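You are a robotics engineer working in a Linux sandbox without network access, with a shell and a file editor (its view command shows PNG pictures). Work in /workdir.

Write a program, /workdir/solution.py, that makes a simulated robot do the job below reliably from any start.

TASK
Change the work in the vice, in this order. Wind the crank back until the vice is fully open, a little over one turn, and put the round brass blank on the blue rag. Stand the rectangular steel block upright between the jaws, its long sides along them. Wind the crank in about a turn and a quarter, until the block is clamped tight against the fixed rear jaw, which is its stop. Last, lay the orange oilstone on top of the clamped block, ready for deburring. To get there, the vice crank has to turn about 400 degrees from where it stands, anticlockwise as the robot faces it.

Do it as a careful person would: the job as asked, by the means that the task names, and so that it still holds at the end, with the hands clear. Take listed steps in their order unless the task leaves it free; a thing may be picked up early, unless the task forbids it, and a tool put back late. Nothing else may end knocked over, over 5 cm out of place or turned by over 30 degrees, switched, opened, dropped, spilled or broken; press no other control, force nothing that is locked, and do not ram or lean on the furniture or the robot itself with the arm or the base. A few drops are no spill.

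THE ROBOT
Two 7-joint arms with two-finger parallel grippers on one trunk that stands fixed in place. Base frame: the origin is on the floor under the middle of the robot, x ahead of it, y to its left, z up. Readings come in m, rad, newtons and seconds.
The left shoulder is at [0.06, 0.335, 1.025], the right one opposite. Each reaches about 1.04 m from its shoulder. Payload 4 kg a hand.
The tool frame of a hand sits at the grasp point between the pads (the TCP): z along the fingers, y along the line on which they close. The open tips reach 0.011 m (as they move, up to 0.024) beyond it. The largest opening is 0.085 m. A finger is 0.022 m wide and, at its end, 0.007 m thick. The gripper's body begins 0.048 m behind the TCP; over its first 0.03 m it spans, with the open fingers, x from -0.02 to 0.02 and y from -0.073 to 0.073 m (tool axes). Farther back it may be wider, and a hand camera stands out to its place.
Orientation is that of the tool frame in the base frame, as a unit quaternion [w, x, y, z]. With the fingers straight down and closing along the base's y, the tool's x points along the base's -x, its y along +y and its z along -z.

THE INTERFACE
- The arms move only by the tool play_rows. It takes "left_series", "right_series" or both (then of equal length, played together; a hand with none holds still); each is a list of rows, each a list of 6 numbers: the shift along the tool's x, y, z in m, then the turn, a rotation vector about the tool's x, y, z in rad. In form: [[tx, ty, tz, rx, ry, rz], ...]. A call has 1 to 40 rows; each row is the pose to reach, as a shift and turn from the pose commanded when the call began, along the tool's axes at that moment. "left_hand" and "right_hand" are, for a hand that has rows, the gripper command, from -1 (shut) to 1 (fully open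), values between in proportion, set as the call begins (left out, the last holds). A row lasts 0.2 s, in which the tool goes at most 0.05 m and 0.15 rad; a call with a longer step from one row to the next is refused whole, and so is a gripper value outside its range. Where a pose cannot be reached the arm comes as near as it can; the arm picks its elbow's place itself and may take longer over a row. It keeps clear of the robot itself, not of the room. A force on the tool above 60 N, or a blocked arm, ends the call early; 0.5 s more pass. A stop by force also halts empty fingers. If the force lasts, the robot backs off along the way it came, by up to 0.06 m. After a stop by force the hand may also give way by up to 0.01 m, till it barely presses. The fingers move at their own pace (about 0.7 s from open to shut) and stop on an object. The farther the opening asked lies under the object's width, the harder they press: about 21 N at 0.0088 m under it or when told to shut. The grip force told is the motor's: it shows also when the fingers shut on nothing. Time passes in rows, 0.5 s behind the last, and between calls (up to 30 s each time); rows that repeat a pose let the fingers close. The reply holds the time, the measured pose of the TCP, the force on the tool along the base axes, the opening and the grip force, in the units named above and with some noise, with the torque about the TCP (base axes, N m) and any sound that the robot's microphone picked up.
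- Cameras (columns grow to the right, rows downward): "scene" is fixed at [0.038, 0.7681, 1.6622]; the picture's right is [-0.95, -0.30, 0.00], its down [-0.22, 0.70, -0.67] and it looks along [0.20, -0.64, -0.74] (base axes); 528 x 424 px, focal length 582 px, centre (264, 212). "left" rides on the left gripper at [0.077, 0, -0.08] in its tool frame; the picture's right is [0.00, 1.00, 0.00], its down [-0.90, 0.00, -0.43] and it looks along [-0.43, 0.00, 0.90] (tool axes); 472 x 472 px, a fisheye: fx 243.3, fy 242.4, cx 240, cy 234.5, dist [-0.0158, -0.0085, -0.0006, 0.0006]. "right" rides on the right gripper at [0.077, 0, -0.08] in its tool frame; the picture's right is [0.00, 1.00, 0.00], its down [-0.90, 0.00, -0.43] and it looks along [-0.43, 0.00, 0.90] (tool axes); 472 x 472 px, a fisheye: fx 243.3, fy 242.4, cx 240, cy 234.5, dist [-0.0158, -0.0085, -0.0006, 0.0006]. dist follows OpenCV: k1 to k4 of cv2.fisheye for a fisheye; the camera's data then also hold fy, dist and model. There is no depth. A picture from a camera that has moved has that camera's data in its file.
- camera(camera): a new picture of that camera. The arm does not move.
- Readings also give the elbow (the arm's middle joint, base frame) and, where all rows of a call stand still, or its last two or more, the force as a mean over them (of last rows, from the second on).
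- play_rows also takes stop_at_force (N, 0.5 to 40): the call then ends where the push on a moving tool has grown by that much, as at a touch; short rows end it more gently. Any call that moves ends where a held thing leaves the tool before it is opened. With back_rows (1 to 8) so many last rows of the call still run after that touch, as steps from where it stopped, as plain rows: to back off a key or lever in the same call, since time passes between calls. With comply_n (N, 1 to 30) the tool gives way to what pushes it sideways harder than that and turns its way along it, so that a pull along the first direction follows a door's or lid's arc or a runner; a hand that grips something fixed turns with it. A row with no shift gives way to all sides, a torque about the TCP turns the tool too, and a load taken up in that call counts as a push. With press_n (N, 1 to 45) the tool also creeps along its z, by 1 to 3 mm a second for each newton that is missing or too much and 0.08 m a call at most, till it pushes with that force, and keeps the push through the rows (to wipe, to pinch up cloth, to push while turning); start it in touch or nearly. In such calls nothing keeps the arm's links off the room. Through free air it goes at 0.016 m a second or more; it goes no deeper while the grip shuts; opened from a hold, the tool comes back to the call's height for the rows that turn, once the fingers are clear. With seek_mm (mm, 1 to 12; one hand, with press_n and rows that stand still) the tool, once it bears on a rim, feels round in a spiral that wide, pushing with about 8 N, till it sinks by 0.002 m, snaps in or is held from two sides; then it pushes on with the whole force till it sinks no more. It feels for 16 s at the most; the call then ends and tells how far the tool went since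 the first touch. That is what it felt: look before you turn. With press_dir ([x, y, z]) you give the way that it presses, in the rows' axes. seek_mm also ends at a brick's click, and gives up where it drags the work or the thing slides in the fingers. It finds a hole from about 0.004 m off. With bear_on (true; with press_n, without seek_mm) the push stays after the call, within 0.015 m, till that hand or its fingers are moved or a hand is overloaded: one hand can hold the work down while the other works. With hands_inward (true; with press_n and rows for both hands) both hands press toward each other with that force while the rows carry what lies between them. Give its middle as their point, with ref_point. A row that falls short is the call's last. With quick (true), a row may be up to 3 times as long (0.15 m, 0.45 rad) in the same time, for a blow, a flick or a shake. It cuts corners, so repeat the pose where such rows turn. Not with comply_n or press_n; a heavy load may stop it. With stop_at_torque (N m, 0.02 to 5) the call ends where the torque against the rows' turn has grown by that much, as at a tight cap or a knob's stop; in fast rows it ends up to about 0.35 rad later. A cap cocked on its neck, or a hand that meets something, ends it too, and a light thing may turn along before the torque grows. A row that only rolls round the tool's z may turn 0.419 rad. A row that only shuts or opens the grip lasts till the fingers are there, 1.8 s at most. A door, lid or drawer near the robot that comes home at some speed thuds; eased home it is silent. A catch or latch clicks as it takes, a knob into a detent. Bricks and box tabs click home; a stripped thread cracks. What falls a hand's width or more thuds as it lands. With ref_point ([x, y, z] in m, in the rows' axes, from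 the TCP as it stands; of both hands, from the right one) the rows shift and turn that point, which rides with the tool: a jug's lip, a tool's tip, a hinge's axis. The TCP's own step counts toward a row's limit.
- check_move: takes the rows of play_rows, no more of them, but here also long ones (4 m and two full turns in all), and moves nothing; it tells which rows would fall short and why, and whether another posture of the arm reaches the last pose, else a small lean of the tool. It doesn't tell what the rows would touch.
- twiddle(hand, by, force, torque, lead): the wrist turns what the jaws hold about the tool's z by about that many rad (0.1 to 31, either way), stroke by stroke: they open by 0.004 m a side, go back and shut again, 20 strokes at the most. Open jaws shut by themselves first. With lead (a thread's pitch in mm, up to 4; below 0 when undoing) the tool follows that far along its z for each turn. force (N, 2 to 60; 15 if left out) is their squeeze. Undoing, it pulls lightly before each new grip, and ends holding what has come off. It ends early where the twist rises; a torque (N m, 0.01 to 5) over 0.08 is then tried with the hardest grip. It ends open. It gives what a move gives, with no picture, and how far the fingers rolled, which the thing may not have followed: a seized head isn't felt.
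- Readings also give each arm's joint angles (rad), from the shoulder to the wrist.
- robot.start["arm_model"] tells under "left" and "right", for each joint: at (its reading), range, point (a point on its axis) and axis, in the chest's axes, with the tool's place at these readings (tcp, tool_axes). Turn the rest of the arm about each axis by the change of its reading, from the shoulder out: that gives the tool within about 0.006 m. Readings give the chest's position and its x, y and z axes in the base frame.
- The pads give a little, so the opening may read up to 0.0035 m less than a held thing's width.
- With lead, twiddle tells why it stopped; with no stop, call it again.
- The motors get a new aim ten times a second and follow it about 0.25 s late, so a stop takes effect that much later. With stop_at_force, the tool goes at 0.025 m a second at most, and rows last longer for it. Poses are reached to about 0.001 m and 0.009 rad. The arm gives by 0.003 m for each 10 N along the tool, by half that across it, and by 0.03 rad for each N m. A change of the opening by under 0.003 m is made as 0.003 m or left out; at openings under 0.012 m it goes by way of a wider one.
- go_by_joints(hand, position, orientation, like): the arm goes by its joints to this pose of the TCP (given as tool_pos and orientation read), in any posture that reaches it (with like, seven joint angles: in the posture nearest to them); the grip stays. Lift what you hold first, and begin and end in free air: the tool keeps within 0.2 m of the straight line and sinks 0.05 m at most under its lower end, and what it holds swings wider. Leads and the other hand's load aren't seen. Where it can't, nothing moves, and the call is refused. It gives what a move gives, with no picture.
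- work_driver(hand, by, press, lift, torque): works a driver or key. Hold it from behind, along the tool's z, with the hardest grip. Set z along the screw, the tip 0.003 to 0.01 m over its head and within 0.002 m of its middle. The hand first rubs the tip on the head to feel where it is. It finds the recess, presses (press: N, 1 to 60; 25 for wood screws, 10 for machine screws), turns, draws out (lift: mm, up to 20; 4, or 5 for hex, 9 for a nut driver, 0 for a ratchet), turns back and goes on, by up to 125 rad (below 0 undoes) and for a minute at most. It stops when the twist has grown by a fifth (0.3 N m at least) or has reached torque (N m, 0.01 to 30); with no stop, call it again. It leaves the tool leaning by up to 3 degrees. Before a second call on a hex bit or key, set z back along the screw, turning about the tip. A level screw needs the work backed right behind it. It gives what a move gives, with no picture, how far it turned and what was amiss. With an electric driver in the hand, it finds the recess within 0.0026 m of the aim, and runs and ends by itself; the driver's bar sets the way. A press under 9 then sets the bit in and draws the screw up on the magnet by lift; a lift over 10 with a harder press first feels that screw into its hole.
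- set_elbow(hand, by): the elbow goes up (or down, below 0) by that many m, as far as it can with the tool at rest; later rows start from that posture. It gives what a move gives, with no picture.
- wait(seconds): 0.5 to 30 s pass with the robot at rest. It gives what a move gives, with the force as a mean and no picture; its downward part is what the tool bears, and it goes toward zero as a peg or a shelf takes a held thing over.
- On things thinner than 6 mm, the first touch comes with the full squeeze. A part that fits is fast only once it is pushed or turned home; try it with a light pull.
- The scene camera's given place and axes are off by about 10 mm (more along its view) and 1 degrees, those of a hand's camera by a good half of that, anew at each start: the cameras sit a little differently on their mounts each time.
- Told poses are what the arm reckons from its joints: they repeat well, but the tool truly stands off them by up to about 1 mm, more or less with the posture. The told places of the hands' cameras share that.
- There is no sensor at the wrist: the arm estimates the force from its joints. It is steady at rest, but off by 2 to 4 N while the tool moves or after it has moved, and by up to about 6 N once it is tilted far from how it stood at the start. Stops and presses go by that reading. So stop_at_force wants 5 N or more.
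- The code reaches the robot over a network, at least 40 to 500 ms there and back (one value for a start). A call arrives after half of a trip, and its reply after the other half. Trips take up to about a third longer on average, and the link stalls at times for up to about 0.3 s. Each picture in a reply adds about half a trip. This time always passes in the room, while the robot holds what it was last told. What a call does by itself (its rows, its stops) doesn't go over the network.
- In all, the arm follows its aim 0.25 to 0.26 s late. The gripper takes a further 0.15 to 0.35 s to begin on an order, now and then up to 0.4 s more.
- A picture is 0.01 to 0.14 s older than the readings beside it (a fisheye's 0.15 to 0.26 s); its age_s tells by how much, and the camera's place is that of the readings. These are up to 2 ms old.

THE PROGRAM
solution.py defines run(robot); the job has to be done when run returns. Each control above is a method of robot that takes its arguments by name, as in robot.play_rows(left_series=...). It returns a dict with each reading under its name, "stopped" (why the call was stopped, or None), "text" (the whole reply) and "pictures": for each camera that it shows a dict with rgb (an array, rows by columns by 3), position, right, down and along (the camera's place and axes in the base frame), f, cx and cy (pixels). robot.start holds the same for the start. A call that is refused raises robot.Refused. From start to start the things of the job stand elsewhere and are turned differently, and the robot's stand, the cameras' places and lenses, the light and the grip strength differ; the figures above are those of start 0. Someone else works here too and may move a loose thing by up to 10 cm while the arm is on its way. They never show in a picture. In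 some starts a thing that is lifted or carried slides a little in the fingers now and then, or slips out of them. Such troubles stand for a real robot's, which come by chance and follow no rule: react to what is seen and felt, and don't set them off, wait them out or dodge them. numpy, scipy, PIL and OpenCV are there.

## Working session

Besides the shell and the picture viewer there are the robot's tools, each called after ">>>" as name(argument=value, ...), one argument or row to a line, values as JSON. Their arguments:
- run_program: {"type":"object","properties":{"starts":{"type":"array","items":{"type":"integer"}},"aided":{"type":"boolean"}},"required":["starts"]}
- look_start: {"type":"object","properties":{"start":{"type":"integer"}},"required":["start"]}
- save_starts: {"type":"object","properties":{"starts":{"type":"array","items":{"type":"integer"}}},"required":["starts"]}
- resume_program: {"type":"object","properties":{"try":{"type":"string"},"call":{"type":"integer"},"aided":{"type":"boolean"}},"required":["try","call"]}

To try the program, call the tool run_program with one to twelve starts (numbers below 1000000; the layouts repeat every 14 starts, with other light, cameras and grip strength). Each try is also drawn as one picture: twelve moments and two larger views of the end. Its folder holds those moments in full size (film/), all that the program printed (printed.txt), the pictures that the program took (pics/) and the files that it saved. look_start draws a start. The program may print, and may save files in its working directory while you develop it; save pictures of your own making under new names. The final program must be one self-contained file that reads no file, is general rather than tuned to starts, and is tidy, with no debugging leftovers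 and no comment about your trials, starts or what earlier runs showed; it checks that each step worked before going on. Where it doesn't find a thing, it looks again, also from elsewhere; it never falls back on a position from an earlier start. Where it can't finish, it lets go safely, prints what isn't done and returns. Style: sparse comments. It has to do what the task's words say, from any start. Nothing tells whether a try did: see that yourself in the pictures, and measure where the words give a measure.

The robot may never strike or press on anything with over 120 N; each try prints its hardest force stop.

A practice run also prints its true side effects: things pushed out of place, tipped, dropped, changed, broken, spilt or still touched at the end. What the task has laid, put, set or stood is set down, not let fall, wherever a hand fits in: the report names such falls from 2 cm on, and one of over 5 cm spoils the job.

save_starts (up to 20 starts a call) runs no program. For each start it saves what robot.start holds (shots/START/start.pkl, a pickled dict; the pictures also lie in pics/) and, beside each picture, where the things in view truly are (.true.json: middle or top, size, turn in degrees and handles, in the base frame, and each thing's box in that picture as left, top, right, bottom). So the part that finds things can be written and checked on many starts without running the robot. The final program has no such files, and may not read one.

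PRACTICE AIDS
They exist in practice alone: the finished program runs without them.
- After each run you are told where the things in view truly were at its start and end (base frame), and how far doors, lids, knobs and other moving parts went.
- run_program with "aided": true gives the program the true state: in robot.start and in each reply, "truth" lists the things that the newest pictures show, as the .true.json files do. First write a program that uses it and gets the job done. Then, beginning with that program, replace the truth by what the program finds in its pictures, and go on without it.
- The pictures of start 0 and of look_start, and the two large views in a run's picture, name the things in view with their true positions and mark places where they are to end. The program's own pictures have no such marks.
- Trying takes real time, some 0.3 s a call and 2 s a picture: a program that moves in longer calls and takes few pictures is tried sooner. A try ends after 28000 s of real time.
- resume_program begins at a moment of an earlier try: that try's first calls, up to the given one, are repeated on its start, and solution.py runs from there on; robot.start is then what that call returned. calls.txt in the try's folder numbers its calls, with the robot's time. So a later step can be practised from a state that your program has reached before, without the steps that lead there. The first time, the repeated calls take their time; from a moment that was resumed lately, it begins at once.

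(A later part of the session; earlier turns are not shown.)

```bash
cd /workdir && cat src/d_planning.py
```

```text
class Scene:
    """What is known of the bench."""

    def __init__(self):
        self.vice = None
        self.crank = TURN_TO_OPEN
        self.things = {}
        self.rag = None

    def furniture(self):
        return [box(self.vice, *corners) for corners in (BENCH,) + FIXTURES] + vice_solids(self.vice, self.crank)

    def solids(self, without=()):
        loose = [thing for name, thing in self.things.items() if name not in without]
        return self.furniture() + loose + ([] if "crank" in without else crank_solids(self.vice, self.crank))

    def bench(self):
        """A grid of points all over the bench's top."""
        (near, right, _), (far, left, _) = BENCH
        x, y = np.meshgrid(np.arange(near, far, CELL), np.arange(right, left, CELL), indexing="ij")
        return apply(self.vice, np.dstack([x, y, 0 * x]))

    def clutter(self):
        """The layer over the bench in which something may lie unseen."""
        return box(self.vice, BENCH[0], BENCH[1][:2] + (BLOCK[2],))

    def crank_grip(self, angle, roll, pitch):
        """The tool holding the crank's handle from above, rolled about it and pitched along it."""
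        handle = self.vice @ shift(CRANK_GRIP, 0, CRANK_AXIS) @ turn(x=angle) @ shift(z=CRANK_RADIUS)
        return handle @ turn(x=roll - angle) @ turn(y=pitch) @ DOWN @ shift(z=-CRANK_DEPTH)

    def follow_crank(self, tool):
        """Takes the crank's angle from the tool that holds its handle."""
        _, y, z = apply(inv(self.vice) @ tool, (0, 0, CRANK_DEPTH))
        self.crank += wrap(np.arctan2(-y, z - CRANK_AXIS) - self.crank)


HOVER, RETREAT, RELEASE = 0.09, 0.07, 0.014
CRANK_HOVER, CRANK_DEPTH = 0.06, 0.007
FOLDED = (-0.45, 0, 1.35, 0, 1.85)

Stroke = namedtuple("Stroke", "cost roll pitch turn")
Grip = namedtuple("Grip", "cost width opening pose held")
Transfer = namedtuple("Transfer", "hand grip way place")


def grips(thing, plain=False):
    """Ways to hold the thing, the best first."""
    rolls, depths = (0, -0.15, 0.15, -0.3, 0.3), (0.032, 0.021, 0.018, 0.016, 0.013)
    details = product(rolls, depths, (0, -0.13, 0.13, -0.26, 0.26), (0.024, 0.012))
    choices = []
    for k, flip, pitch, (roll, depth, aside, play) in product(
            range(3), (0, np.pi), np.radians(np.arange(-60, 61, 10)), [(0, 0.021, 0, 0.024)] if plain else details):
        if abs(thing.pose[2, k]) < 0.6 and thing.size[k] < WIDEST - 0.012 and depth < thing.size.min():
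            cost = (1.6 * (thing.size[k] > 0.06) + 1.0 * (thing.axis not in (None, k)) + 2 * abs(thing.pose[2, k])
                    + 1.2 * abs(pitch) ** 0.7 + 2 * max(0, abs(pitch) - 0.6) + 6 * abs(roll)
                    + 15000 * max(0, 0.024 - depth) ** 2 + 3 * abs(aside) + 30 * (0.024 - play))
            choices.append((cost, k, flip, pitch, roll, depth, aside, play))
    for cost, k, flip, pitch, roll, depth, aside, play in sorted(choices):
        (x, y, z), width = thing.pose[:3, k], thing.size[k]
        across = shift(*thing.pose[:3, 3]) @ turn(z=np.arctan2(-x, y)) @ turn(x=np.arcsin(z)) @ turn(z=flip)
        square = thing.at(inv(across) @ thing.pose)
        length = np.abs(square.pose[0, :3]) @ thing.size
        pads = across @ shift(aside * length, 0, square.height() / 2 + 0.011 - depth) @ turn(y=pitch)
        tool = DOWN @ shift(z=0.011 - fingertip(width))
        if thing.distance(pads[:3, 3]) < -0.001:
            yield Grip(cost, width, min(width + play, WIDEST), pads @ turn(x=roll) @ tool,
                       thing.at(inv(pads @ tool) @ thing.pose))


def places_for(grip, goals):
    """The tool's poses that put the held thing at the goals, as far as it then points downward."""
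    thing_to_tool = inv(grip.held.pose)
    places = [(cost, goal @ thing_to_tool) for cost, goal in goals]
    return [(cost, place) for cost, place in places if place[2, 2] < -0.45]


def within(solids, point, distance):
    return [solid for solid in solids if solid.distance(point) < distance]


def cramp(room, wanted=0.008):
    return np.inf if room < 0.0005 else max(0, 1 - room / wanted) ** 2 * 2


def strain(arm, postures):
    """A cost for postures near a joint's end, or with the upper arm upright or the wrist straight."""
    postures = np.array(postures)
    margin = np.minimum(postures - arm.low, arm.high - postures).min()
    return 2 * max(0, 0.1 - margin) + 3 * max(0, 0.15 - postures[:, 1].min()) + 4 * max(0, 0.45 - postures[:, 5].min())


def carry(grip, place, delay, solids):
    """A way from the grip to just over the place that keeps low, and turns only after that part of it."""
    load = np.vstack([hand_balls(grip.width), placed(grip.held.pose, grip.held.balls())])
    turning = shift(*delay * (place - grip.pose)[:3, 3]) @ grip.pose
    flat = [grip.pose] + (line(grip.pose, turning, 0.02) if delay else []) + line(turning, place, 0.02)
    balls, rises = np.array([placed(pose, load) for pose in flat]), np.arange(0.02, 0.16, 0.012)
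    near = [solid for solid in solids if solid.distance(balls[..., :3]).min() < 0.2]
    index = np.arange(len(flat))
    wanted = np.minimum(0.005 + 0.003 * np.minimum(index, index[::-1]), 0.015)
    needed = np.full(len(flat), np.inf)
    for rise in rises:
        left = np.flatnonzero(np.isinf(needed))
        if len(left):
            free = left[clearance(balls[left] + (0, 0, rise, 0), near) > wanted[left]]
            needed[free] = [flat[k][2, 3] + rise + 0.008 for k in free]
    if np.isinf(needed).any():
        return None
    heights = np.max(needed - 0.015 * np.maximum(np.abs(index - index[:, None]) - 1, 0), axis=1)
    raised = [shift(z=height - pose[2, 3]) @ pose for pose, height in zip(flat, heights)]
    if np.any(clearance(np.array([placed(pose, load) for pose in raised]), near) < 0.7 * wanted):
        return None
    return line(grip.pose, raised[0], 0.015) + raised[1:]


def exits(arm, posture):
    """Ways to draw the arm up, back or right in from a posture, as (cost, postures)."""
    tool, up, folded = arm.forward(posture)[0], -np.eye(7)[1], np.r_[posture[0], FOLDED, posture[6]]
    ways = [(0, []), (1, [posture + 0.2 * up, folded])] + [(by, [posture + by * up]) for by in (0.1, 0.2, 0.35, 0.5)]
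    inward = unit((arm.shoulder - tool[:3, 3]) * (1, 1, 0)) + (0, 0, 0.2)
    for by in (0.1, 0.2):
        back = arm.posture(shift(*by * inward) @ tool)
        if back is not None and np.abs(back - posture).max() < 1:
            ways += [(4 * by, [back]), (4 * by + 0.3, [back, back + 0.3 * up]), (4 * by + 1, [back, folded])]
    return ways


class Planner:
    def __init__(self, body, scene):
        self.body, self.scene = body, scene
        self.rest = {hand: self.parking(hand) for hand in HANDS}
        self.dead_ends = []

    def solids(self, hand, without=()):
        """What the hand has to keep clear of once the other one is parked."""
        parked = self.body.arms[other(hand)].posture(self.rest[other(hand)])
        return self.scene.solids(without) + self.body.solids(hand, parked)

    def route(self, hand, goal):
        """Postures through which the arm gets to the goal by its joints, drawn up where it needs room."""
        arm, gap = self.body.arms[hand], self.body.gap(hand)
        solids = self.scene.solids() + [self.scene.clutter()] + self.body.solids(hand, self.body.joints(other(hand)))
        start, end = self.body.joints(hand), arm.posture(goal)
        most, best = -0.018, None
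        pairs = product(exits(arm, start), exits(arm, end))
        for (_, out), (_, into) in sorted(pairs, key=lambda pair: pair[0][0] + pair[1][0]):
            stops = [start] + out + into[::-1] + [end]
            path = np.vstack([np.linspace(a, b, 2 + int(np.abs(b - a)[:6].max() / 0.04 + abs(b - a)[6] / 0.2))
                              for a, b in zip(stops, stops[1:])])
            balls = np.array([arm.balls(posture, gap) for posture in path])
            room = clearance(balls, solids)
            gone = np.r_[0, np.cumsum(np.linalg.norm(np.diff(balls, axis=0), axis=-1).max(1))]
            wanted = np.minimum(room[0] + 0.3 * gone, room[-1] + 0.3 * (gone[-1] - gone))
            spare = np.min(room - np.minimum(wanted - 0.004, 0.035))
            if spare > most:
                most, best = spare, stops
            if spare >= 0:
                break
        if best is None:
            self.bar(hand, goal, 0.05)
            raise Trouble(f"the {hand} arm has no free way")
        return best

    def bar(self, hand, pose, reach):
        """Keeps later plans away from a pose that has led nowhere."""
        self.dead_ends.append((hand, pose, reach))

    def barred(self, hand, pose):
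        return any(each == hand and np.dot(apart(pose, end), (1, 0.1)) < reach for each, end, reach in self.dead_ends)

    def parking(self, hand):
        arm, solids = self.body.arms[hand], self.scene.furniture()
        choices = []
        for bearing in np.sign(arm.shoulder[1]) * np.radians(np.arange(0, 91, 15)):
            pose = shift(*arm.shoulder) @ turn(z=bearing) @ shift(0.27, 0, 0.2) @ turn(z=np.pi) @ DOWN
            posture = arm.posture(pose)
            room = clearance(arm.balls(posture, WIDEST), solids)
            away = np.linalg.norm((pose - self.scene.vice)[:2, 3])
            choices.append((3 * min(room, 0.12) + min(away, 0.6) - 0.01 * abs(bearing), pose))
        return best_of(choices)[1]

    def viewpoint(self, hand, target, distance, unlike=(), facing=None):
        """A pose from which the hand's camera sees the target, or a face there, well and unlike the given poses."""
        arm, solids, now = self.body.arms[hand], self.solids(hand), self.body.joints(hand)
        sides = np.radians(np.arange(0, 360, 45))
        sights = [(0, 0), *product((0.3, 0.55), sides)] if facing is None else product((0.6, 0.85), sides)
        choices = []
        for (lean, side), yaw in product(sights, np.radians(np.arange(0, 360, 30))):
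            sight = shift(*target) @ turn(z=side) @ turn(y=lean) @ turn(z=yaw - side) @ DOWN @ shift(z=-distance)
            pose = sight @ turn(y=0.15) @ shift(*-CAMERA_PLACE)
            posture = arm.posture(pose) if facing is None or sight[:3, 2] @ facing < -0.45 else None
            if posture is not None:
                novelty = min([np.linalg.norm(sight[:3, 3] - apply(seen, CAMERA_PLACE)) / distance
                               + 0.3 * min(apart(pose, seen)[1], 1.6) for seen in unlike], default=0)
                cost = lean + 0.08 * np.abs(posture - now).sum() + strain(arm, [posture]) - 4 * novelty
                choices.append((cost, pose, posture))
        for _, pose, posture in sorted(choices, key=lambda choice: choice[0]):
            ray = np.linspace(apply(pose, CAMERA_PLACE), target, 12)[:-3]
            if (clearance(arm.balls(posture, WIDEST), solids + [self.scene.clutter()]) > 0.04
                    and clearance(np.c_[ray, np.zeros(len(ray))], solids) > 0.01 and not self.barred(hand, pose)):
                return pose
        return None

    def stroke(self, hand, angle, sense, near=None, from_above=False):
        """The best stroke of the crank from this angle, in a posture near the given one."""
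        arm, handle = self.body.arms[hand], self.scene.crank_grip(angle, 0, 0)[:3, 3]
        solids = within(self.solids(hand, ["crank"]), handle, 0.4)
        best = Stroke(np.inf, 0, 0, 0)
        for pitch, roll in product((-0.08, 0.05, 0.2), np.radians(np.arange(-40, 41, 5))):
            worst, last = abs(pitch + 0.08), near
            if from_above and arm.posture(self.scene.crank_grip(angle, roll, pitch) @ shift(z=-CRANK_HOVER)) is None:
                continue
            for by in sense * np.radians(np.arange(0, 51, 10)):
                posture = arm.posture(self.scene.crank_grip(angle + by, roll + by, pitch))
                if posture is None or abs(roll + by) > 0.7 or (last is not None and abs(posture - last)[6] > 1.5):
                    break
                room = clearance(arm.balls(posture, CRANK_OPENING), solids + crank_solids(self.scene.vice, angle + by)[1:])
                worst, last = max(worst, abs(pitch + 0.08) + strain(arm, [posture]) + cramp(room, 0.016)), posture
                if worst - 1.75 > best.cost:
                    break
                if by:
                    best = min(best, Stroke(worst - 2 * abs(by) + 0.4 * abs(roll + by / 2), roll, pitch, by))
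        return best

    def crank_hand(self):
        costs = [max(self.stroke(hand, angle, 1).cost for angle in np.radians(np.arange(0, 360, 45))) for hand in HANDS]
        if not np.isfinite(min(costs)):
            raise Trouble("neither hand can turn the crank")
        return HANDS[np.argmin(costs)]

    def transfer(self, hands, name, goals, limit=np.inf):
        """The best way to bring the thing to one of the goals, which come as (cost, pose)."""
        thing = self.scene.things[name]
        solids = {hand: self.solids(hand, [name]) for hand in hands}
        close = within(self.scene.solids([name]), thing.pose[:3, 3], 0.13)
        least, best = limit, None
        for grip in grips(thing):
            if grip.cost + 0.5 > least:
                break
            places = places_for(grip, goals)
            fingers = np.vstack([hand_balls(grip.width), hand_balls(grip.opening)])
            if not places or grip.cost + 0.5 + cramp(clearance(placed(grip.pose, fingers), close), 0.007) >= least:
                continue
            approach = [grip.pose @ shift(z=-back) for back in (HOVER, 0.06, 0.03, 0.015, 0)]
            for rank, hand in enumerate(hands):
                arm = self.body.arms[hand]
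                over = arm.posture(approach[0])
                if over is None or self.barred(hand, approach[0]):
                    continue
                room = clearance(np.array([placed(pose, fingers) for pose in approach]), solids[hand])
                cost = (grip.cost + 0.3 * rank + 0.03 * np.abs(over - self.body.joints(hand)).sum()
                        + cramp(room.min(), 0.007)
                        + cramp(min(room[0], clearance(arm.link_balls(over), solids[hand])) - 0.008, 0.02))
                postures = cost + 0.2 < least and arm.track(over, approach)
                for extra, place in places if postures else ():
                    more, way = self.delivery(arm, postures, grip, place, solids[hand], least - cost - extra)
                    if cost + extra + more < least:
                        least, best = cost + extra + more, Transfer(hand, grip, way, place)
        return best

    def handy(self, hands, name, pose, goals):
        """Whether the thing, at this pose, offers a plain grip with which a hand can bring it to one of the goals."""
        for grip, hand in product(grips(self.scene.things[name].at(pose), plain=True), hands):
            arm = self.body.arms[hand]
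            if any(place[2, 2] < -0.6 and arm.posture(place) is not None for _, place in places_for(grip, goals)):
                over = arm.posture(grip.pose @ shift(z=-HOVER))
                there = over is not None and arm.track(over, [grip.pose])
                balls = there and [arm.balls(posture, grip.opening) for posture in (over, *there)]
                if there and np.all(clearance(np.array(balls), self.solids(hand, [name])) > (0.02, 0.006)):
                    return True
        return False

    def onward(self, hand, name, grip, goals):
        """The best way on to one of the goals for a thing that is already in the hand."""
        arm, solids, grip = self.body.arms[hand], self.solids(hand, [name]), grip._replace(pose=self.body.aim[hand])
        least, best = np.inf, None
        for extra, place in places_for(grip, goals):
            cost, way = self.delivery(arm, [self.body.joints(hand)], grip, place, solids, least - extra)
            if cost + extra < least:
                least, best = cost + extra, Transfer(hand, grip, way, place)
        return best

    def admits(self, hand, name, width, place, rise):
        """Whether the hand can get from where it is down to the place, let go there and draw back."""
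        poses = [rise @ place, place, place @ shift(z=-RETREAT)]
        balls = np.array([placed(pose, hand_balls(width + RELEASE)) for pose in poses])
        return (self.body.arms[hand].track(self.body.joints(hand), poses)
                and clearance(balls, self.solids(hand, [name])).min() > -0.002)

    def delivery(self, arm, postures, grip, place, solids, budget):
        """What it costs to carry the held thing on to the place, and the way there."""
        there = arm.posture(place) if budget > 0 else None
        if there is None:
            return np.inf, None
        cost = 0.05 * np.abs(there - postures[-1]).sum() + strain(arm, postures + [there])
        retreat = [place @ shift(z=-back) for back in (0, 0.02, 0.045, RETREAT)]
        if cost < budget:
            fingers = np.vstack([hand_balls(grip.width), hand_balls(grip.width + RELEASE)])
            cost += cramp(clearance(np.array([placed(pose, fingers) for pose in retreat]), solids).min(), 0.003)
        for delay in (0, 0.4) if cost < budget and arm.track(there, retreat) else ():
            way = carry(grip, place, delay, solids)
            track = way and arm.track(postures[-1], way + retreat)
            if track:
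                room = clearance(np.array([arm.link_balls(posture) for posture in track]), solids).min()
                if room > 0.012:
                    climb = max(pose[2, 3] for pose in way) - max(grip.pose[2, 3], place[2, 3])
                    return cost + cramp(room - 0.008, 0.02) + strain(arm, track) + 8 * max(0, climb - 0.07), way
        return np.inf, None
```

```bash
cd /workdir && cat src/e_job.py
```

```text
STEPS = {"vice": "find the vice", "stock": "find the things on the bench", "open": "wind the vice fully open",
         "blank": "put the blank on the rag", "block": "stand the block between the jaws",
         "clamp": "clamp the block", "stone": "lay the oilstone on the block", "check": "check the finished work"}
BENCH_SPOTS = ((0.16, 0.03), (0.33, 0.0), (0.04, 0.22), (0.02, -0.07), (0.06, 0.38), (0.42, 0.07), (-0.05, 0.12))
TOUCH = {"blank": 7, "block": 12, "stone": 6}
CRANK_FORCE = 22
BURRED, UNDECIDED = 3.0, 1.9
AWKWARD = 6.5
PATIENCE = 14


class Job:
    def __init__(self, robot):
        self.body, self.scene = Body(robot), Scene()
        self.eyes, self.planner = Eyes(self.scene), None
        self.hands, self.parked = list(HANDS), set()
        self.done, self.unsure = set(), set()

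    # Moving about

    def go(self, hand, goal):
        arm, stops = self.body.arms[hand], self.planner.route(hand, goal)
        legs = [posture for a, b in zip(stops, stops[1:])
                for posture in np.linspace(a, b, 2 + int(np.abs(b - a)[:6].max() / 0.8))[1:]]
        self.parked.discard(hand)
        for posture in legs[:-1]:
            self.body.swing(hand, arm.forward(posture)[0], posture)
        self.body.swing(hand, goal, legs[-1])

    def park(self, hand):
        if hand not in self.parked:
            self.go(hand, self.planner.rest[hand])
            self.parked.add(hand)

    def travel(self, hand, goal):
        """Brings this hand to the goal, with the other one out of its way."""
        self.park(other(hand))
        self.hands.sort(key=lambda each: each != hand)
        self.go(hand, goal)

    def reach(self, hand, goal, force=8):
        return self.body.move(hand, goal, 0.005, stop_at_force=force)

    def let_go(self, hand, distance=RETREAT):
        if self.body.grips(hand):
            self.body.set_gap(hand, self.body.gap(hand) + RELEASE)
        self.body.move(hand, self.body.aim[hand] @ shift(z=-distance), 0.015)

    # Looking

    def picture(self, hand):
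        self.body.call("wait", seconds=0.5)
        return self.body.picture(hand)

    def look(self, hand, pose):
        self.travel(hand, pose)
        self.body.set_gap(hand, WIDEST)
        return self.body.picture(hand)

    def look_at(self, target, distance=0.22, unlike=(), hands=None, facing=None):
        """A list of one new view of the target, or of none if no camera gets there."""
        for hand, _ in product(hands or self.hands, range(3)):
            pose = self.planner.viewpoint(hand, target, distance, [view.tool for view in unlike], facing)
            try:
                if pose is not None:
                    return [self.look(hand, pose)]
            except Trouble:
                if not self.planner.barred(hand, pose):
                    raise
        return []

    def spot_vice(self):
        for _ in range(4):
            if any(self.eyes.spot_vice(self.picture(camera)) for camera in HANDS + ("scene",)):
                return
            for hand in HANDS:
                self.body.roll(hand, 1.2)
        raise Trouble("it is in none of the pictures")

    def survey(self):
        self.spot_vice()
        self.planner, views = Planner(self.body, self.scene), []
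        for hand in sorted(HANDS, key=lambda each: self.body.arms[each].shoulder[1] * self.scene.vice[1, 3]):
            own = []
            for distance in (0.24, 0.2, 0.22, 0.2, 0.22):
                own += self.look_at(apply(self.scene.vice, (-0.04, 0, 0.04)), distance, own, [hand])
            views += own
        hands = self.eyes.measure_vice(views)
        if not hands:
            raise Trouble("the close views of it do not agree")
        self.hands = [hand for hand in self.hands if hand in hands]
        if not self.eyes.read_crank([view for view in views if view.camera in hands]):
            self.unsure.add("crank")

    def read_crank(self):
        views = []
        for _ in range(7):
            views += self.look_at(apply(self.scene.vice, (-0.13, 0, 0.05)), 0.23, views)
            if len(views) > 3 and self.eyes.read_crank(views):
                self.unsure.discard("crank")
                return
        raise Trouble("the crank's handle is not to be seen")

    def search(self, names):
        """Looks over the bench, from more and more places, till the things are found."""
        views = []
        for x, y in BENCH_SPOTS:
            views += self.look_at(apply(self.scene.vice, (x, y, 0)), 0.28)
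            if len(views) > 2:
                names = [name for name in names if not self.eyes.find(name, views, name in self.unsure)]
            if not names:
                return views
        if names != ["tin"]:
            raise Trouble(f"the {names[0]} is not to be seen")
        return views

    def locate(self, name, least=1):
        """Finds the thing anew, in so many views at the least."""
        views = []
        for _ in range(4):
            views += self.look_at(self.scene.things[name].pose[:3, 3], 0.22, views)
            if len(views) == 3:
                self.eyes.review(set(SHAPES) - self.done - {name}, views)
            if len(views) >= least and self.eyes.find(name, views, name in self.unsure):
                return views
        return self.search([name])

    def find_top(self):
        """Makes the block's z point out of its top, the face that bears the burrs."""
        block, ratings = self.scene.things["block"], []
        for pose in sorted((block.pose, block.pose @ turn(x=np.pi)), key=lambda pose: -pose[2, 2]):
            views, rating = [], 0
            for _ in range(3):
                if all(each < BURRED for each, _ in ratings) and rating < BURRED:
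                    views += self.look_at(apply(pose, (0, 0, BLOCK[2] / 2)), 0.19, views, facing=pose[:3, 2])
                    rating = max((self.eyes.burrs(pose, view) for view in views), default=0)
            ratings.append((rating or UNDECIDED, pose))
        self.scene.things["block"] = block.at(best_of(ratings)[1])

    def recover(self, name):
        """Finds a thing that may have fallen and tumbled."""
        before = self.scene.things[name]
        self.locate(name, 3)
        if apart(before.pose, self.scene.things[name].pose)[0] > 0.05:
            self.locate(name, 3)
        if name == "block":
            self.find_top()

    # The crank

    def next_stroke(self, hand, sense, near=None, from_above=False):
        """A stroke of the crank from where it stands, and the tool's pose at its beginning."""
        stroke = self.planner.stroke(hand, self.scene.crank, sense, near, from_above)
        if not stroke.turn:
            raise Trouble("the crank is out of reach")
        return abs(stroke.turn), self.scene.crank_grip(self.scene.crank, stroke.roll, stroke.pitch)

    def stroke(self, hand, by):
        """Turns the crank by up to so much, with the hand rolling along."""
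        if abs(self.body.set_gap(hand, 0) - CRANK_THICKNESS) > 0.005:
            raise Trouble("the handle is not in the fingers")
        axis, count = self.scene.vice @ shift(z=CRANK_AXIS), int(np.ceil(abs(by) / 0.06))
        start = inv(axis) @ self.body.pose(hand)
        arc = [axis @ turn(x=by * part / count) @ start for part in range(1, count + 1)]
        self.body.follow(hand, arc, stop_at_force=CRANK_FORCE)
        self.scene.follow_crank(self.body.pose(hand))
        if abs(self.body.gap(hand) - CRANK_THICKNESS) > 0.005:
            raise Trouble("the handle has left the fingers")
        self.body.set_gap(hand, CRANK_OPENING)

    def strokes(self, hand, sense, end, by):
        """Makes stroke after stroke; true once the crank holds against them, false if the hand gets past the end."""
        limit, idle = max(sense * end, sense * self.scene.crank) + 0.35, 0
        for _ in range(40):
            before = sense * self.scene.crank
            self.stroke(hand, sense * min(by, max(limit - before, 0.3)))
            now = sense * self.scene.crank
            idle = idle + 1 if now - before < 0.07 else 0
            if idle > (0 if now > sense * end - 0.1 else 2):
                return True
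            if now > limit:
                break
            by, grip = self.next_stroke(hand, sense, self.body.joints(hand))
            self.body.move(hand, grip)
        return False

    def wind(self, sense, end):
        """Winds the crank to its stop, which is expected at the end; true if the stop was felt."""
        if "crank" in self.unsure:
            self.read_crank()
        hand = self.planner.crank_hand()
        by, grip = self.next_stroke(hand, sense, from_above=True)
        self.travel(hand, grip @ shift(z=-CRANK_HOVER))
        self.body.set_gap(hand, CRANK_OPENING)
        self.unsure.add("crank")
        try:
            if not self.reach(hand, grip):
                raise Trouble("the fingers struck the handle")
            halted = self.strokes(hand, sense, end, by)
            self.body.move(hand, self.next_stroke(hand, -sense, self.body.joints(hand), True)[1])
        finally:
            self.let_go(hand, CRANK_HOVER)
        return halted

    def open_vice(self):
        if not self.wind(-1, 0) or self.scene.crank > 0.15:
            raise Trouble("the crank is not at its open stop")
        self.unsure.discard("crank")

    def clamp(self):
        halted = self.wind(1, TURN_TO_CLAMP)
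        if not halted:
            driven = self.scene.crank
            self.read_crank()
            halted = self.scene.crank < driven - 0.08
        if not self.seen_in_place("block") or self.scene.crank < TURN_TO_CLAMP - 0.15:
            self.done -= {"open", "block"}
            raise Trouble("the block does not sit square against the rear jaw")
        if not halted:
            raise Trouble("the crank is still slack")

    # Loose things

    def places(self, name):
        """Where the thing is to be set down, as (cost, pose)."""
        thing = self.scene.things[name]
        if name == "blank":
            middle = shift(*self.scene.rag) @ shift(z=thing.height() / 2)
            return [(0, middle @ turn(z=yaw) @ thing.level()) for yaw in np.radians(np.arange(0, 360, 30))]
        if name == "block":
            middle = self.scene.vice @ shift(z=BED + BLOCK[2] / 2) @ turn(z=np.pi / 2)
            return [(0, middle), (0, middle @ turn(z=np.pi))]
        middle = shift(z=(BLOCK[2] + thing.height()) / 2) @ self.scene.things["block"].pose
        return [(1.5 * (quarter % 2), middle @ turn(z=quarter * np.pi / 2) @ thing.level()) for quarter in range(4)]

    def spare_places(self, name):
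        """Free places on the bench, where the thing can be taken hold of anew."""
        thing, solids = self.scene.things[name], self.scene.solids([name])[1:]
        points = self.scene.bench()[10:-10:8, 10:-10:8].reshape(-1, 3)
        room = np.min([solid.distance(points) for solid in solids], axis=0)
        free = (room > 0.055) & (np.linalg.norm(points - self.scene.rag, axis=1) > 0.17)
        order = np.argsort(np.linalg.norm(points - self.scene.vice[:3, 3], axis=1) - 3 * np.minimum(room, 0.1))
        postures = [(2, thing.level())]
        if name == "block":
            postures += [(0, np.eye(4)), (1.5, turn(x=np.pi / 2)), (1.5, turn(x=-np.pi / 2))]
        return [(cost + 0.1 * rank, shift(*point) @ shift(z=thing.at(posture).height() / 2) @ turn(z=yaw) @ posture)
                for rank, point in enumerate(points[order[free[order]][:6]]) for cost, posture in postures
                for yaw in np.radians(np.arange(0, 360, 45))]

    def plan(self, name):
        """A way to bring the thing to its place or, where that is awkward, first to a handier one."""
        transfer, places = partial(self.planner.transfer, self.hands, name), self.places(name)
        plan = transfer(places, AWKWARD)
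        if plan is None:
            spare = self.spare_places(name)
            handy = [(cost, pose) for cost, pose in spare if self.planner.handy(self.hands, name, pose, places)]
            plan = transfer(handy, AWKWARD + 1) or transfer(places) or transfer(handy) or transfer(spare)
        if plan is None:
            raise Trouble(f"the {name} is out of reach")
        return plan

    def in_place(self, name, views):
        pose, place = self.scene.things[name].pose, self.places(name)[0][1]
        along, across, _ = np.abs((pose - place)[:3, 3] @ self.scene.vice[:3, :3])
        if abs(pose[2, 3] - place[2, 3]) > 0.008:
            return False
        if name == "blank":
            return self.eyes.rag_around(pose, views) > 0.7
        if name == "block":
            return along < 0.007 and across < 0.012 and min(pose[2, 2], abs(pose[:3, 0] @ place[:3, 0])) > 0.99
        return along < 0.011 and across < 0.02

    def seen_in_place(self, name):
        return self.in_place(name, self.locate(name)) or self.in_place(name, self.locate(name, 3))

    def hover(self, name):
        """Brings a hand over the thing, where it has just been seen to be, and gives the plan for it."""
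        for _ in range(4):
            plan = self.plan(name)
            view = self.look(plan.hand, plan.grip.pose @ shift(z=-HOVER))
            self.eyes.review(set(SHAPES) - self.done - {name}, [view])
            if self.eyes.confirm(name, view) or (name in self.unsure and not self.eyes.gone(name, view)):
                break
            self.locate(name, 3)
            self.unsure.add(name)
        else:
            raise Trouble(f"the {name} does not keep still")
        plan = self.plan(name)
        over = plan.grip.pose @ shift(z=-HOVER)
        distance, angle = apart(self.body.pose(plan.hand), over)
        if distance < 0.035 and angle < 0.4:
            self.body.move(plan.hand, over)
        else:
            self.travel(plan.hand, over)
        return plan

    def holds(self, plan):
        return self.body.grips(plan.hand) and -0.005 < self.body.gap(plan.hand) - plan.grip.width < 0.0075

    def track(self, name, plan):
        """Notes where the held thing is, and makes sure that it is still held."""
        self.scene.things[name] = plan.grip.held.at(self.body.pose(plan.hand) @ plan.grip.held.pose)
        if not self.holds(plan):
            raise Trouble(f"the {name} is not in the fingers")

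    def take(self, name, plan):
        self.body.set_gap(plan.hand, plan.grip.opening)
        if self.reach(plan.hand, plan.grip.pose):
            if not self.eyes.unmoved(name, self.picture(plan.hand)):
                raise Trouble(f"the {name} has been moved")
            self.body.set_gap(plan.hand, 0)
        if not self.holds(plan):
            self.planner.bar(plan.hand, plan.grip.pose @ shift(z=-HOVER), 0.008)
            raise Trouble(f"the fingers did not get round the {name}")

    def convey(self, name, plan):
        """Carries the thing to over its place, and gives a view of it there."""
        arrived = self.body.follow(plan.hand, plan.way)
        self.track(name, plan)
        if not arrived:
            raise Trouble(f"the way of the {name} is blocked")
        return self.picture(plan.hand)

    def lower(self, hand, place, force):
        """Lowers the load till it touches; true if that is at the place."""
        if self.reach(hand, shift(z=0.008) @ place, force):
            self.body.move(hand, shift(z=-0.045) @ place, 0.0015, stop_at_force=force)
        return abs(self.body.pose(hand)[2, 3] - place[2, 3]) < 0.015

    def set_down(self, name, plan, view):
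        hand, goal = plan.hand, plan.place @ plan.grip.held.pose
        rise = shift(z=(plan.way[-1] - plan.place)[2, 3])
        held = self.eyes.in_hand(name, view, plan.grip.held)
        if not self.planner.admits(hand, name, plan.grip.width, goal @ inv(held.pose), rise):
            held = plan.grip.held
        plan = plan._replace(grip=plan.grip._replace(held=held))
        for aside in (0, 0.002, -0.002, 0.004, -0.004):
            place = shift(*aside * self.scene.vice[:3, 0]) @ goal @ inv(held.pose)
            self.body.trim(hand, rise @ place)
            landed = self.holds(plan) and self.lower(hand, place, TOUCH[name])
            self.track(name, plan)
            if landed:
                return
            self.body.move(hand, rise @ place, 0.015)
        raise Trouble(f"the {name} does not go down into its place")

    def put_back(self, name, plan):
        hand = plan.hand
        nearest = np.argmin([apart(pose, self.body.aim[hand])[0] for pose in plan.way])
        self.body.follow(hand, line(self.body.aim[hand], plan.way[nearest]) + plan.way[nearest:0:-1])
        self.lower(hand, plan.grip.pose, TOUCH[name])
        self.track(name, plan)

    def pick_and_place(self, name):
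        plan = self.hover(name)
        self.unsure.add(name)
        try:
            self.take(name, plan)
            view = self.convey(name, plan)
            off_rag = name == "blank" and self.eyes.rag_around(plan.place @ plan.grip.held.pose, [view]) < 0.85
            if off_rag and self.eyes.find_rag([view]):
                onward = self.planner.onward(plan.hand, name, plan.grip, self.places(name))
                plan, view = (onward, self.convey(name, onward)) if onward else (plan, view)
            self.set_down(name, plan, view)
        except Trouble:
            if self.holds(plan):
                self.put_back(name, plan)
            raise
        finally:
            self.let_go(plan.hand)

    def bring(self, name):
        if name in self.unsure:
            self.recover(name)
        self.pick_and_place(name)
        if not self.seen_in_place(name):
            if name == "blank":
                self.search(["rag"])
            raise Trouble(f"the {name} is not yet in its place")
        self.unsure.discard(name)

    def check(self):
        for name in ("blank", "stone"):
            if not self.seen_in_place(name):
                self.done.discard(name)
                raise Trouble(f"the {name} has left its place")

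    def left(self):
        return [step for step in STEPS if step not in self.done]

    def run(self):
        actions = {"vice": self.survey, "stock": partial(self.search, ["blank", "stone", "tin", "block", "rag"]),
                   "open": self.open_vice, "clamp": self.clamp, "check": self.check,
                   **{name: partial(self.bring, name) for name in TOUCH}}
        setbacks = 0
        while self.left() and setbacks < PATIENCE:
            step = self.left()[0]
            try:
                actions[step]()
                self.done.add(step)
            except Exception as trouble:
                setbacks += 1
                print(f"Could not yet {STEPS[step]}: {trouble}")
        for hand in HANDS if self.planner else ():
            with suppress(Trouble):
                self.park(hand)
        print("Not done: " + "; ".join(STEPS[step] for step in self.left()) if self.left() else "Done.")


def run(robot):
    Job(robot).run()
```

```bash
cd /workdir && cat dev/build.py dev/drop.py dev/mock.py dev/fuzz.py; ls dev runs old
```

```text
import sys, glob
parts = sorted(glob.glob('/workdir/src/*.py')) + ['/workdir/dev/%s.py' % a for a in sys.argv[1:] if not a.endswith('.py')]
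out = next((a for a in sys.argv[1:] if a.endswith('.py')), '/workdir/solution.py')
open(out, 'w').write(''.join(open(p).read() for p in parts))


# ---------------------------------------------------------------- dev: lets each thing go once on its way, to try the recovery
_convey, DROPPED, RNG, TRIES = Job.convey, set(), np.random.default_rng(), {}


def convey(self, name, plan):
    if name in DROPPED:
        return _convey(self, name, plan)
    DROPPED.add(name)
    near = [np.hypot(*apply(inv(self.scene.vice), pose[:3, 3])[:2]) < 0.13 for pose in plan.way]
    odds = np.array([(k >= 3) * (3.0 if n else 1.0) for k, n in enumerate(near)])
    k = RNG.choice(len(odds), p=odds / odds.sum())
    self.body.follow(plan.hand, plan.way[:k])
    note("DROP", name, k, len(odds), (apply(inv(self.scene.vice), (self.body.aim[plan.hand] @ plan.grip.held.pose)[:3, 3]) * 1e3).round())
    self.body.follow(plan.hand, plan.way[k:k + 2], **{plan.hand + "_hand": float(min(1, 2 * (plan.grip.width + 0.014) / WIDEST - 1))})
    self.body.call("wait", seconds=0.6)
    self.body.set_gap(plan.hand, 0)
    self.track(name, plan)
    return _convey(self, name, plan._replace(way=plan.way[min(k + 2, len(odds) - 1):]))


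_bring = Job.bring


def bring(self, name):
    TRIES[name] = TRIES.get(name, 0) + 1
    if TRIES[name] > 4:
        note("GIVE UP", name)
        print("GIVE UP", name)
        self.done.add("check")
        if name == "block":
            self.done |= {"clamp", "stone"}
        return
    _bring(self, name)


Job.convey, Job.bring = convey, bring
"""kinematic stand-in for the robot, for trying the planner"""
import sys, os, pickle, copy, time, traceback, numpy as np
sys.path.insert(0, '/workdir/dev')
from truth import things
from scipy.spatial.transform import Rotation as Rot
class Mock:
    class Refused(Exception): pass
    def __init__(s, G, n, moved=None):
        s.G = G; s.start = pickle.load(open(f'/workdir/shots/{n}/start.pkl', 'rb')); s.th = things(n)
        s.th.setdefault('scrap tin', None)
        j = s.th['vice jaws']; s.vice = G.shift(j['top'][0], j['top'][1], 0.86) @ G.turn(z=np.radians(j['yaw'] + 90))
        if s.th['scrap tin'] is None: s.th['scrap tin'] = dict(name='scrap tin', centre=list(G.apply(s.vice, (0.278, -0.05, 0.03))), yaw=0, tilt=0)
        if moved: moved(s)
        s.start['truth'] = copy.deepcopy(list(s.th.values())); s.st = {k: v for k, v in s.start.items() if k not in ('truth', 'pictures')}
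        ch = G.shift(*s.st['chest position']); s.arms = {h: G.Arm(s.st['arm_model'][h], ch) for h in G.HANDS}
        s.q = {h: np.array(s.st[h + '_joint angles']) for h in G.HANDS}; s.held = None; s.crank = np.radians(399.6); s.oncrank = False
        s.worst = {}
    def rep(s, stopped=None):
        for h in s.q:
            P = s.arms[h].forward(s.q[h])[0]; x, y, z, w = Rot.from_matrix(P[:3, :3]).as_quat()
            s.st.update({h + '_tool_pos': P[:3, 3].round(4).tolist(), h + '_orientation': [w, x, y, z], h + '_joint angles': s.q[h].tolist()})
            if s.held and s.held[0] == h:
                T = P @ s.held[2]; s.th[s.held[1]].update(pose=T.tolist(), centre=T[:3, 3].round(4).tolist(), yaw=round(np.degrees(s.G.heading(T)), 1))
        return {**s.st, 'stopped': stopped, 'text': '', 'truth': copy.deepcopy(list(s.th.values()))}
    def wait(s, seconds): return s.rep()
    def camera(s, camera): return {**s.rep(), 'pictures': {camera: None}}
    def go_by_joints(s, hand, position, orientation, like):
        w, x, y, z = orientation; P = s.G.shift(*position); P[:3, :3] = Rot.from_quat([x, y, z, w]).as_matrix()
        s.q[hand] = s.arms[hand].converge(np.array(like), P); return s.rep()
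    def play_rows(s, **a):
        G = s.G; h = 'left' if 'left_series' in a else 'right'; arm = s.arms[h]; P0 = arm.forward(s.q[h])[0]
        if h + '_hand' in a:
            gap = 0.0425 * (1 + a[h + '_hand']); s.held = None; s.oncrank = False
            if gap < 0.005:
                for n, w in (('short brass blank', 0.05), ('milled steel block', 0.04), ('oilstone', 0.028)):
                    T = np.array(s.th[n]['pose']) if 'pose' in s.th[n] else G.shift(*s.th[n]['centre']) @ G.turn(z=np.radians(s.th[n]['yaw']))
                    if np.linalg.norm(T[:3, 3] - P0[:3, 3]) < 0.045:
                        gap = {0.05: G.BLANK, 0.04: G.BLOCK, 0.028: G.STONE}[w][np.argmax(abs(P0[:3, 1] @ T[:3, :3]))]; H = G.inv(P0) @ T; y = H[:3, np.argmax(abs(H[1, :3]))]; y = y * np.sign(y[1]); H[:3, :3] = G.turn(*np.cross(y, (0, 1, 0)))[:3, :3] @ H[:3, :3]; H[1, 3] = 0; s.held = h, n, H
                if not s.held: gap = 0.0195; s.oncrank = True
            s.st[h + '_finger_gap'] = gap; s.st[h + '_grip_force'] = 21 * (a[h + '_hand'] < -0.9)
        last = P0; assert 1 <= len(a[h + '_series']) <= 40
        for r in a[h + '_series']:
            P = P0 @ G.nudge(r); d, an = G.apart(last, P); assert d < 0.05 and an < 0.15, (d, an)
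            if s.oncrank:
                s.crank += G.rotvec(P @ G.inv(last)) @ s.vice[:3, 0]
                if s.crank < 0 or s.crank > np.radians(456): s.crank = np.clip(s.crank, 0, np.radians(456)); return s.rep('force')
            if s.held and 'stop_at_force' in a:
                name = s.held[1].split()[-1].replace('oil', ''); T = P @ s.held[2]; L = G.inv(s.vice) @ T
                floor = (0.105 if name == 'stone' else 0.045) if np.hypot(*L[:2, 3]) < 0.04 else 0.003 * (name == 'blank')
                if L[2, 3] - G.SHAPES[name].at(T).height() / 2 < floor - 0.001: return s.rep('force')
            q = arm.converge(s.q[h], P); last = P
            if q is None or np.any(q < arm.low - 0.04) or np.any(q > arm.high + 0.04): print('   LIMIT', h, None if q is None else q.round(2)); return s.rep()
            s.q[h] = q
        return s.rep()
def load():
    import types
    os.makedirs('/tmp/mock%d' % os.getpid(), exist_ok=True); os.chdir('/tmp/mock%d' % os.getpid())
    os.system('python3 /workdir/dev/build.py aided log sol.py')
    G = types.ModuleType('sol'); exec(compile(open('sol.py').read(), os.getcwd() + '/sol.py', 'exec'), G.__dict__); return G
if __name__ == '__main__':
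    for n in map(int, sys.argv[1:]):
        G = load(); t = time.time()
        try: G.run(Mock(G, n))
        except Exception: traceback.print_exc(limit=-3)
        L = open('log.txt').read().split('\n'); plans = []
        for l in L:
            if l.startswith(('   plan', '!')) and l[:62] not in plans: plans.append(l[:62])
        print('==', n, '%.0fs' % (time.time() - t), *[p.strip().replace('plan ', '').replace('open ', '').replace('tilt ', '') + ' |' for p in plans[:6]], flush=True)
"""random layouts through the kinematic mock"""
import sys, time, traceback, io, contextlib, numpy as np
from mock import *
def layout(seed, wide):
    rng = np.random.default_rng(seed)
    def moved(s):
        G = s.G; D = G.shift(*s.vice[:3, 3]) @ G.shift(*rng.uniform(-0.015, 0.015, 2)) @ G.turn(z=rng.uniform(-0.03, 0.03)) @ G.inv(G.shift(*s.vice[:3, 3]))
        for t in s.th.values():
            for k in ('centre', 'top'):
                if k in t: t[k] = G.apply(D, t[k]).tolist()
            if 'yaw' in t: t['yaw'] += np.degrees(G.heading(D))
        s.vice = D @ s.vice; sc = G.Scene(); sc.vice = s.vice
        solids = sc.furniture()[1:] + [G.SHAPES['tin'].at(G.shift(*s.th['scrap tin']['centre'])), G.box(s.vice, (-0.085, 0.16, 0), (0.115, 0.36, 0.05))]
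        for name, key in (('block', 'milled steel block'), ('stone', 'oilstone')):
            for _ in range(1000):
                u, v, yaw = rng.uniform(0, 0.26 if name == 'block' else 0.41), rng.uniform(-0.11, 0.115), rng.uniform(-np.pi, np.pi)
                if name == 'block' and v < 0.04 and not wide: continue
                th = G.SHAPES[name].at(s.vice @ G.shift(u, v, G.SHAPES[name].size[2] / 2) @ G.turn(z=yaw))
                if G.clearance(G.placed(th.pose, th.balls()), solids) > (0.006 if wide else 0.015): break
            solids.append(th); s.th[key].update(centre=th.pose[:3, 3].tolist(), yaw=np.degrees(G.heading(th.pose)))
            s.info = getattr(s, 'info', '') + ' %s %.0f %.0f %.0f' % (name, u * 1e3, v * 1e3, np.degrees(yaw))
    return moved
if __name__ == '__main__':
    a, b, wide = map(int, sys.argv[1:4])
    for seed in range(a, b):
        G = load(); t = time.time(); out = io.StringIO(); m = Mock(G, seed % 14, layout(seed, wide))
        with contextlib.redirect_stdout(out):
            try: G.run(m)
            except Exception: traceback.print_exc(limit=-3)
        text = out.getvalue().strip().split('\n'); uniq = list(dict.fromkeys(text))
        print(seed, 'L%d' % (seed % 14), '%.0fs' % (time.time() - t), 'ok' if text == ['Done.'] else m.info + ' ' + ' | '.join(u[:90] for u in uniq[:4]) + ' (%d)' % len(text), flush=True)
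dev:
aided.py
all_left.png
all_right.png
all_scene.png
ba0.py
ba1.py
base.py
brief.sh
build.py
crops.py
data.py
drop.py
ed.py
ex1.py
ex2.py
ex3.py
ex4.py
ex5.py
ex6.py
fuzz.py
geo.py
kin0.py
log.py
mock.py
mounts.pkl
r_find.py
s.png
sheet.py
stats.py
story.sh
sweep.py
t_burr.py
t_col.py
t_conf.py
t_crank.py
t_dim.py
t_eyes.py
t_find.py
t_kin.py
t_lean.py
t_self.py
t_spot.py
t_vice.py
t_why.py
tri.py
truth.py
v_find.py

old:
solution_v2.py
solution_v2_plain.py
src_v1
src_v2

runs:
002_start4
003_start4
004_start4
005_start4
006_start3
007_start2
007_start7
008_start2
009_start11
009_start7
010_start2
010_start7
011_start14
011_start15
011_start17
011_start18
011_start19
011_start20
011_start22
011_start23
011_start24
011_start25
011_start26
011_start27
013_start14
013_start21
014_start15
014_start16
014_start17
014_start18
014_start19
014_start20
014_start22
014_start23
014_start24
014_start25
014_start26
014_start27
015_start28
015_start29
015_start30
015_start31
015_start32
015_start33
015_start35
015_start36
015_start37
015_start39
015_start40
015_start41
```

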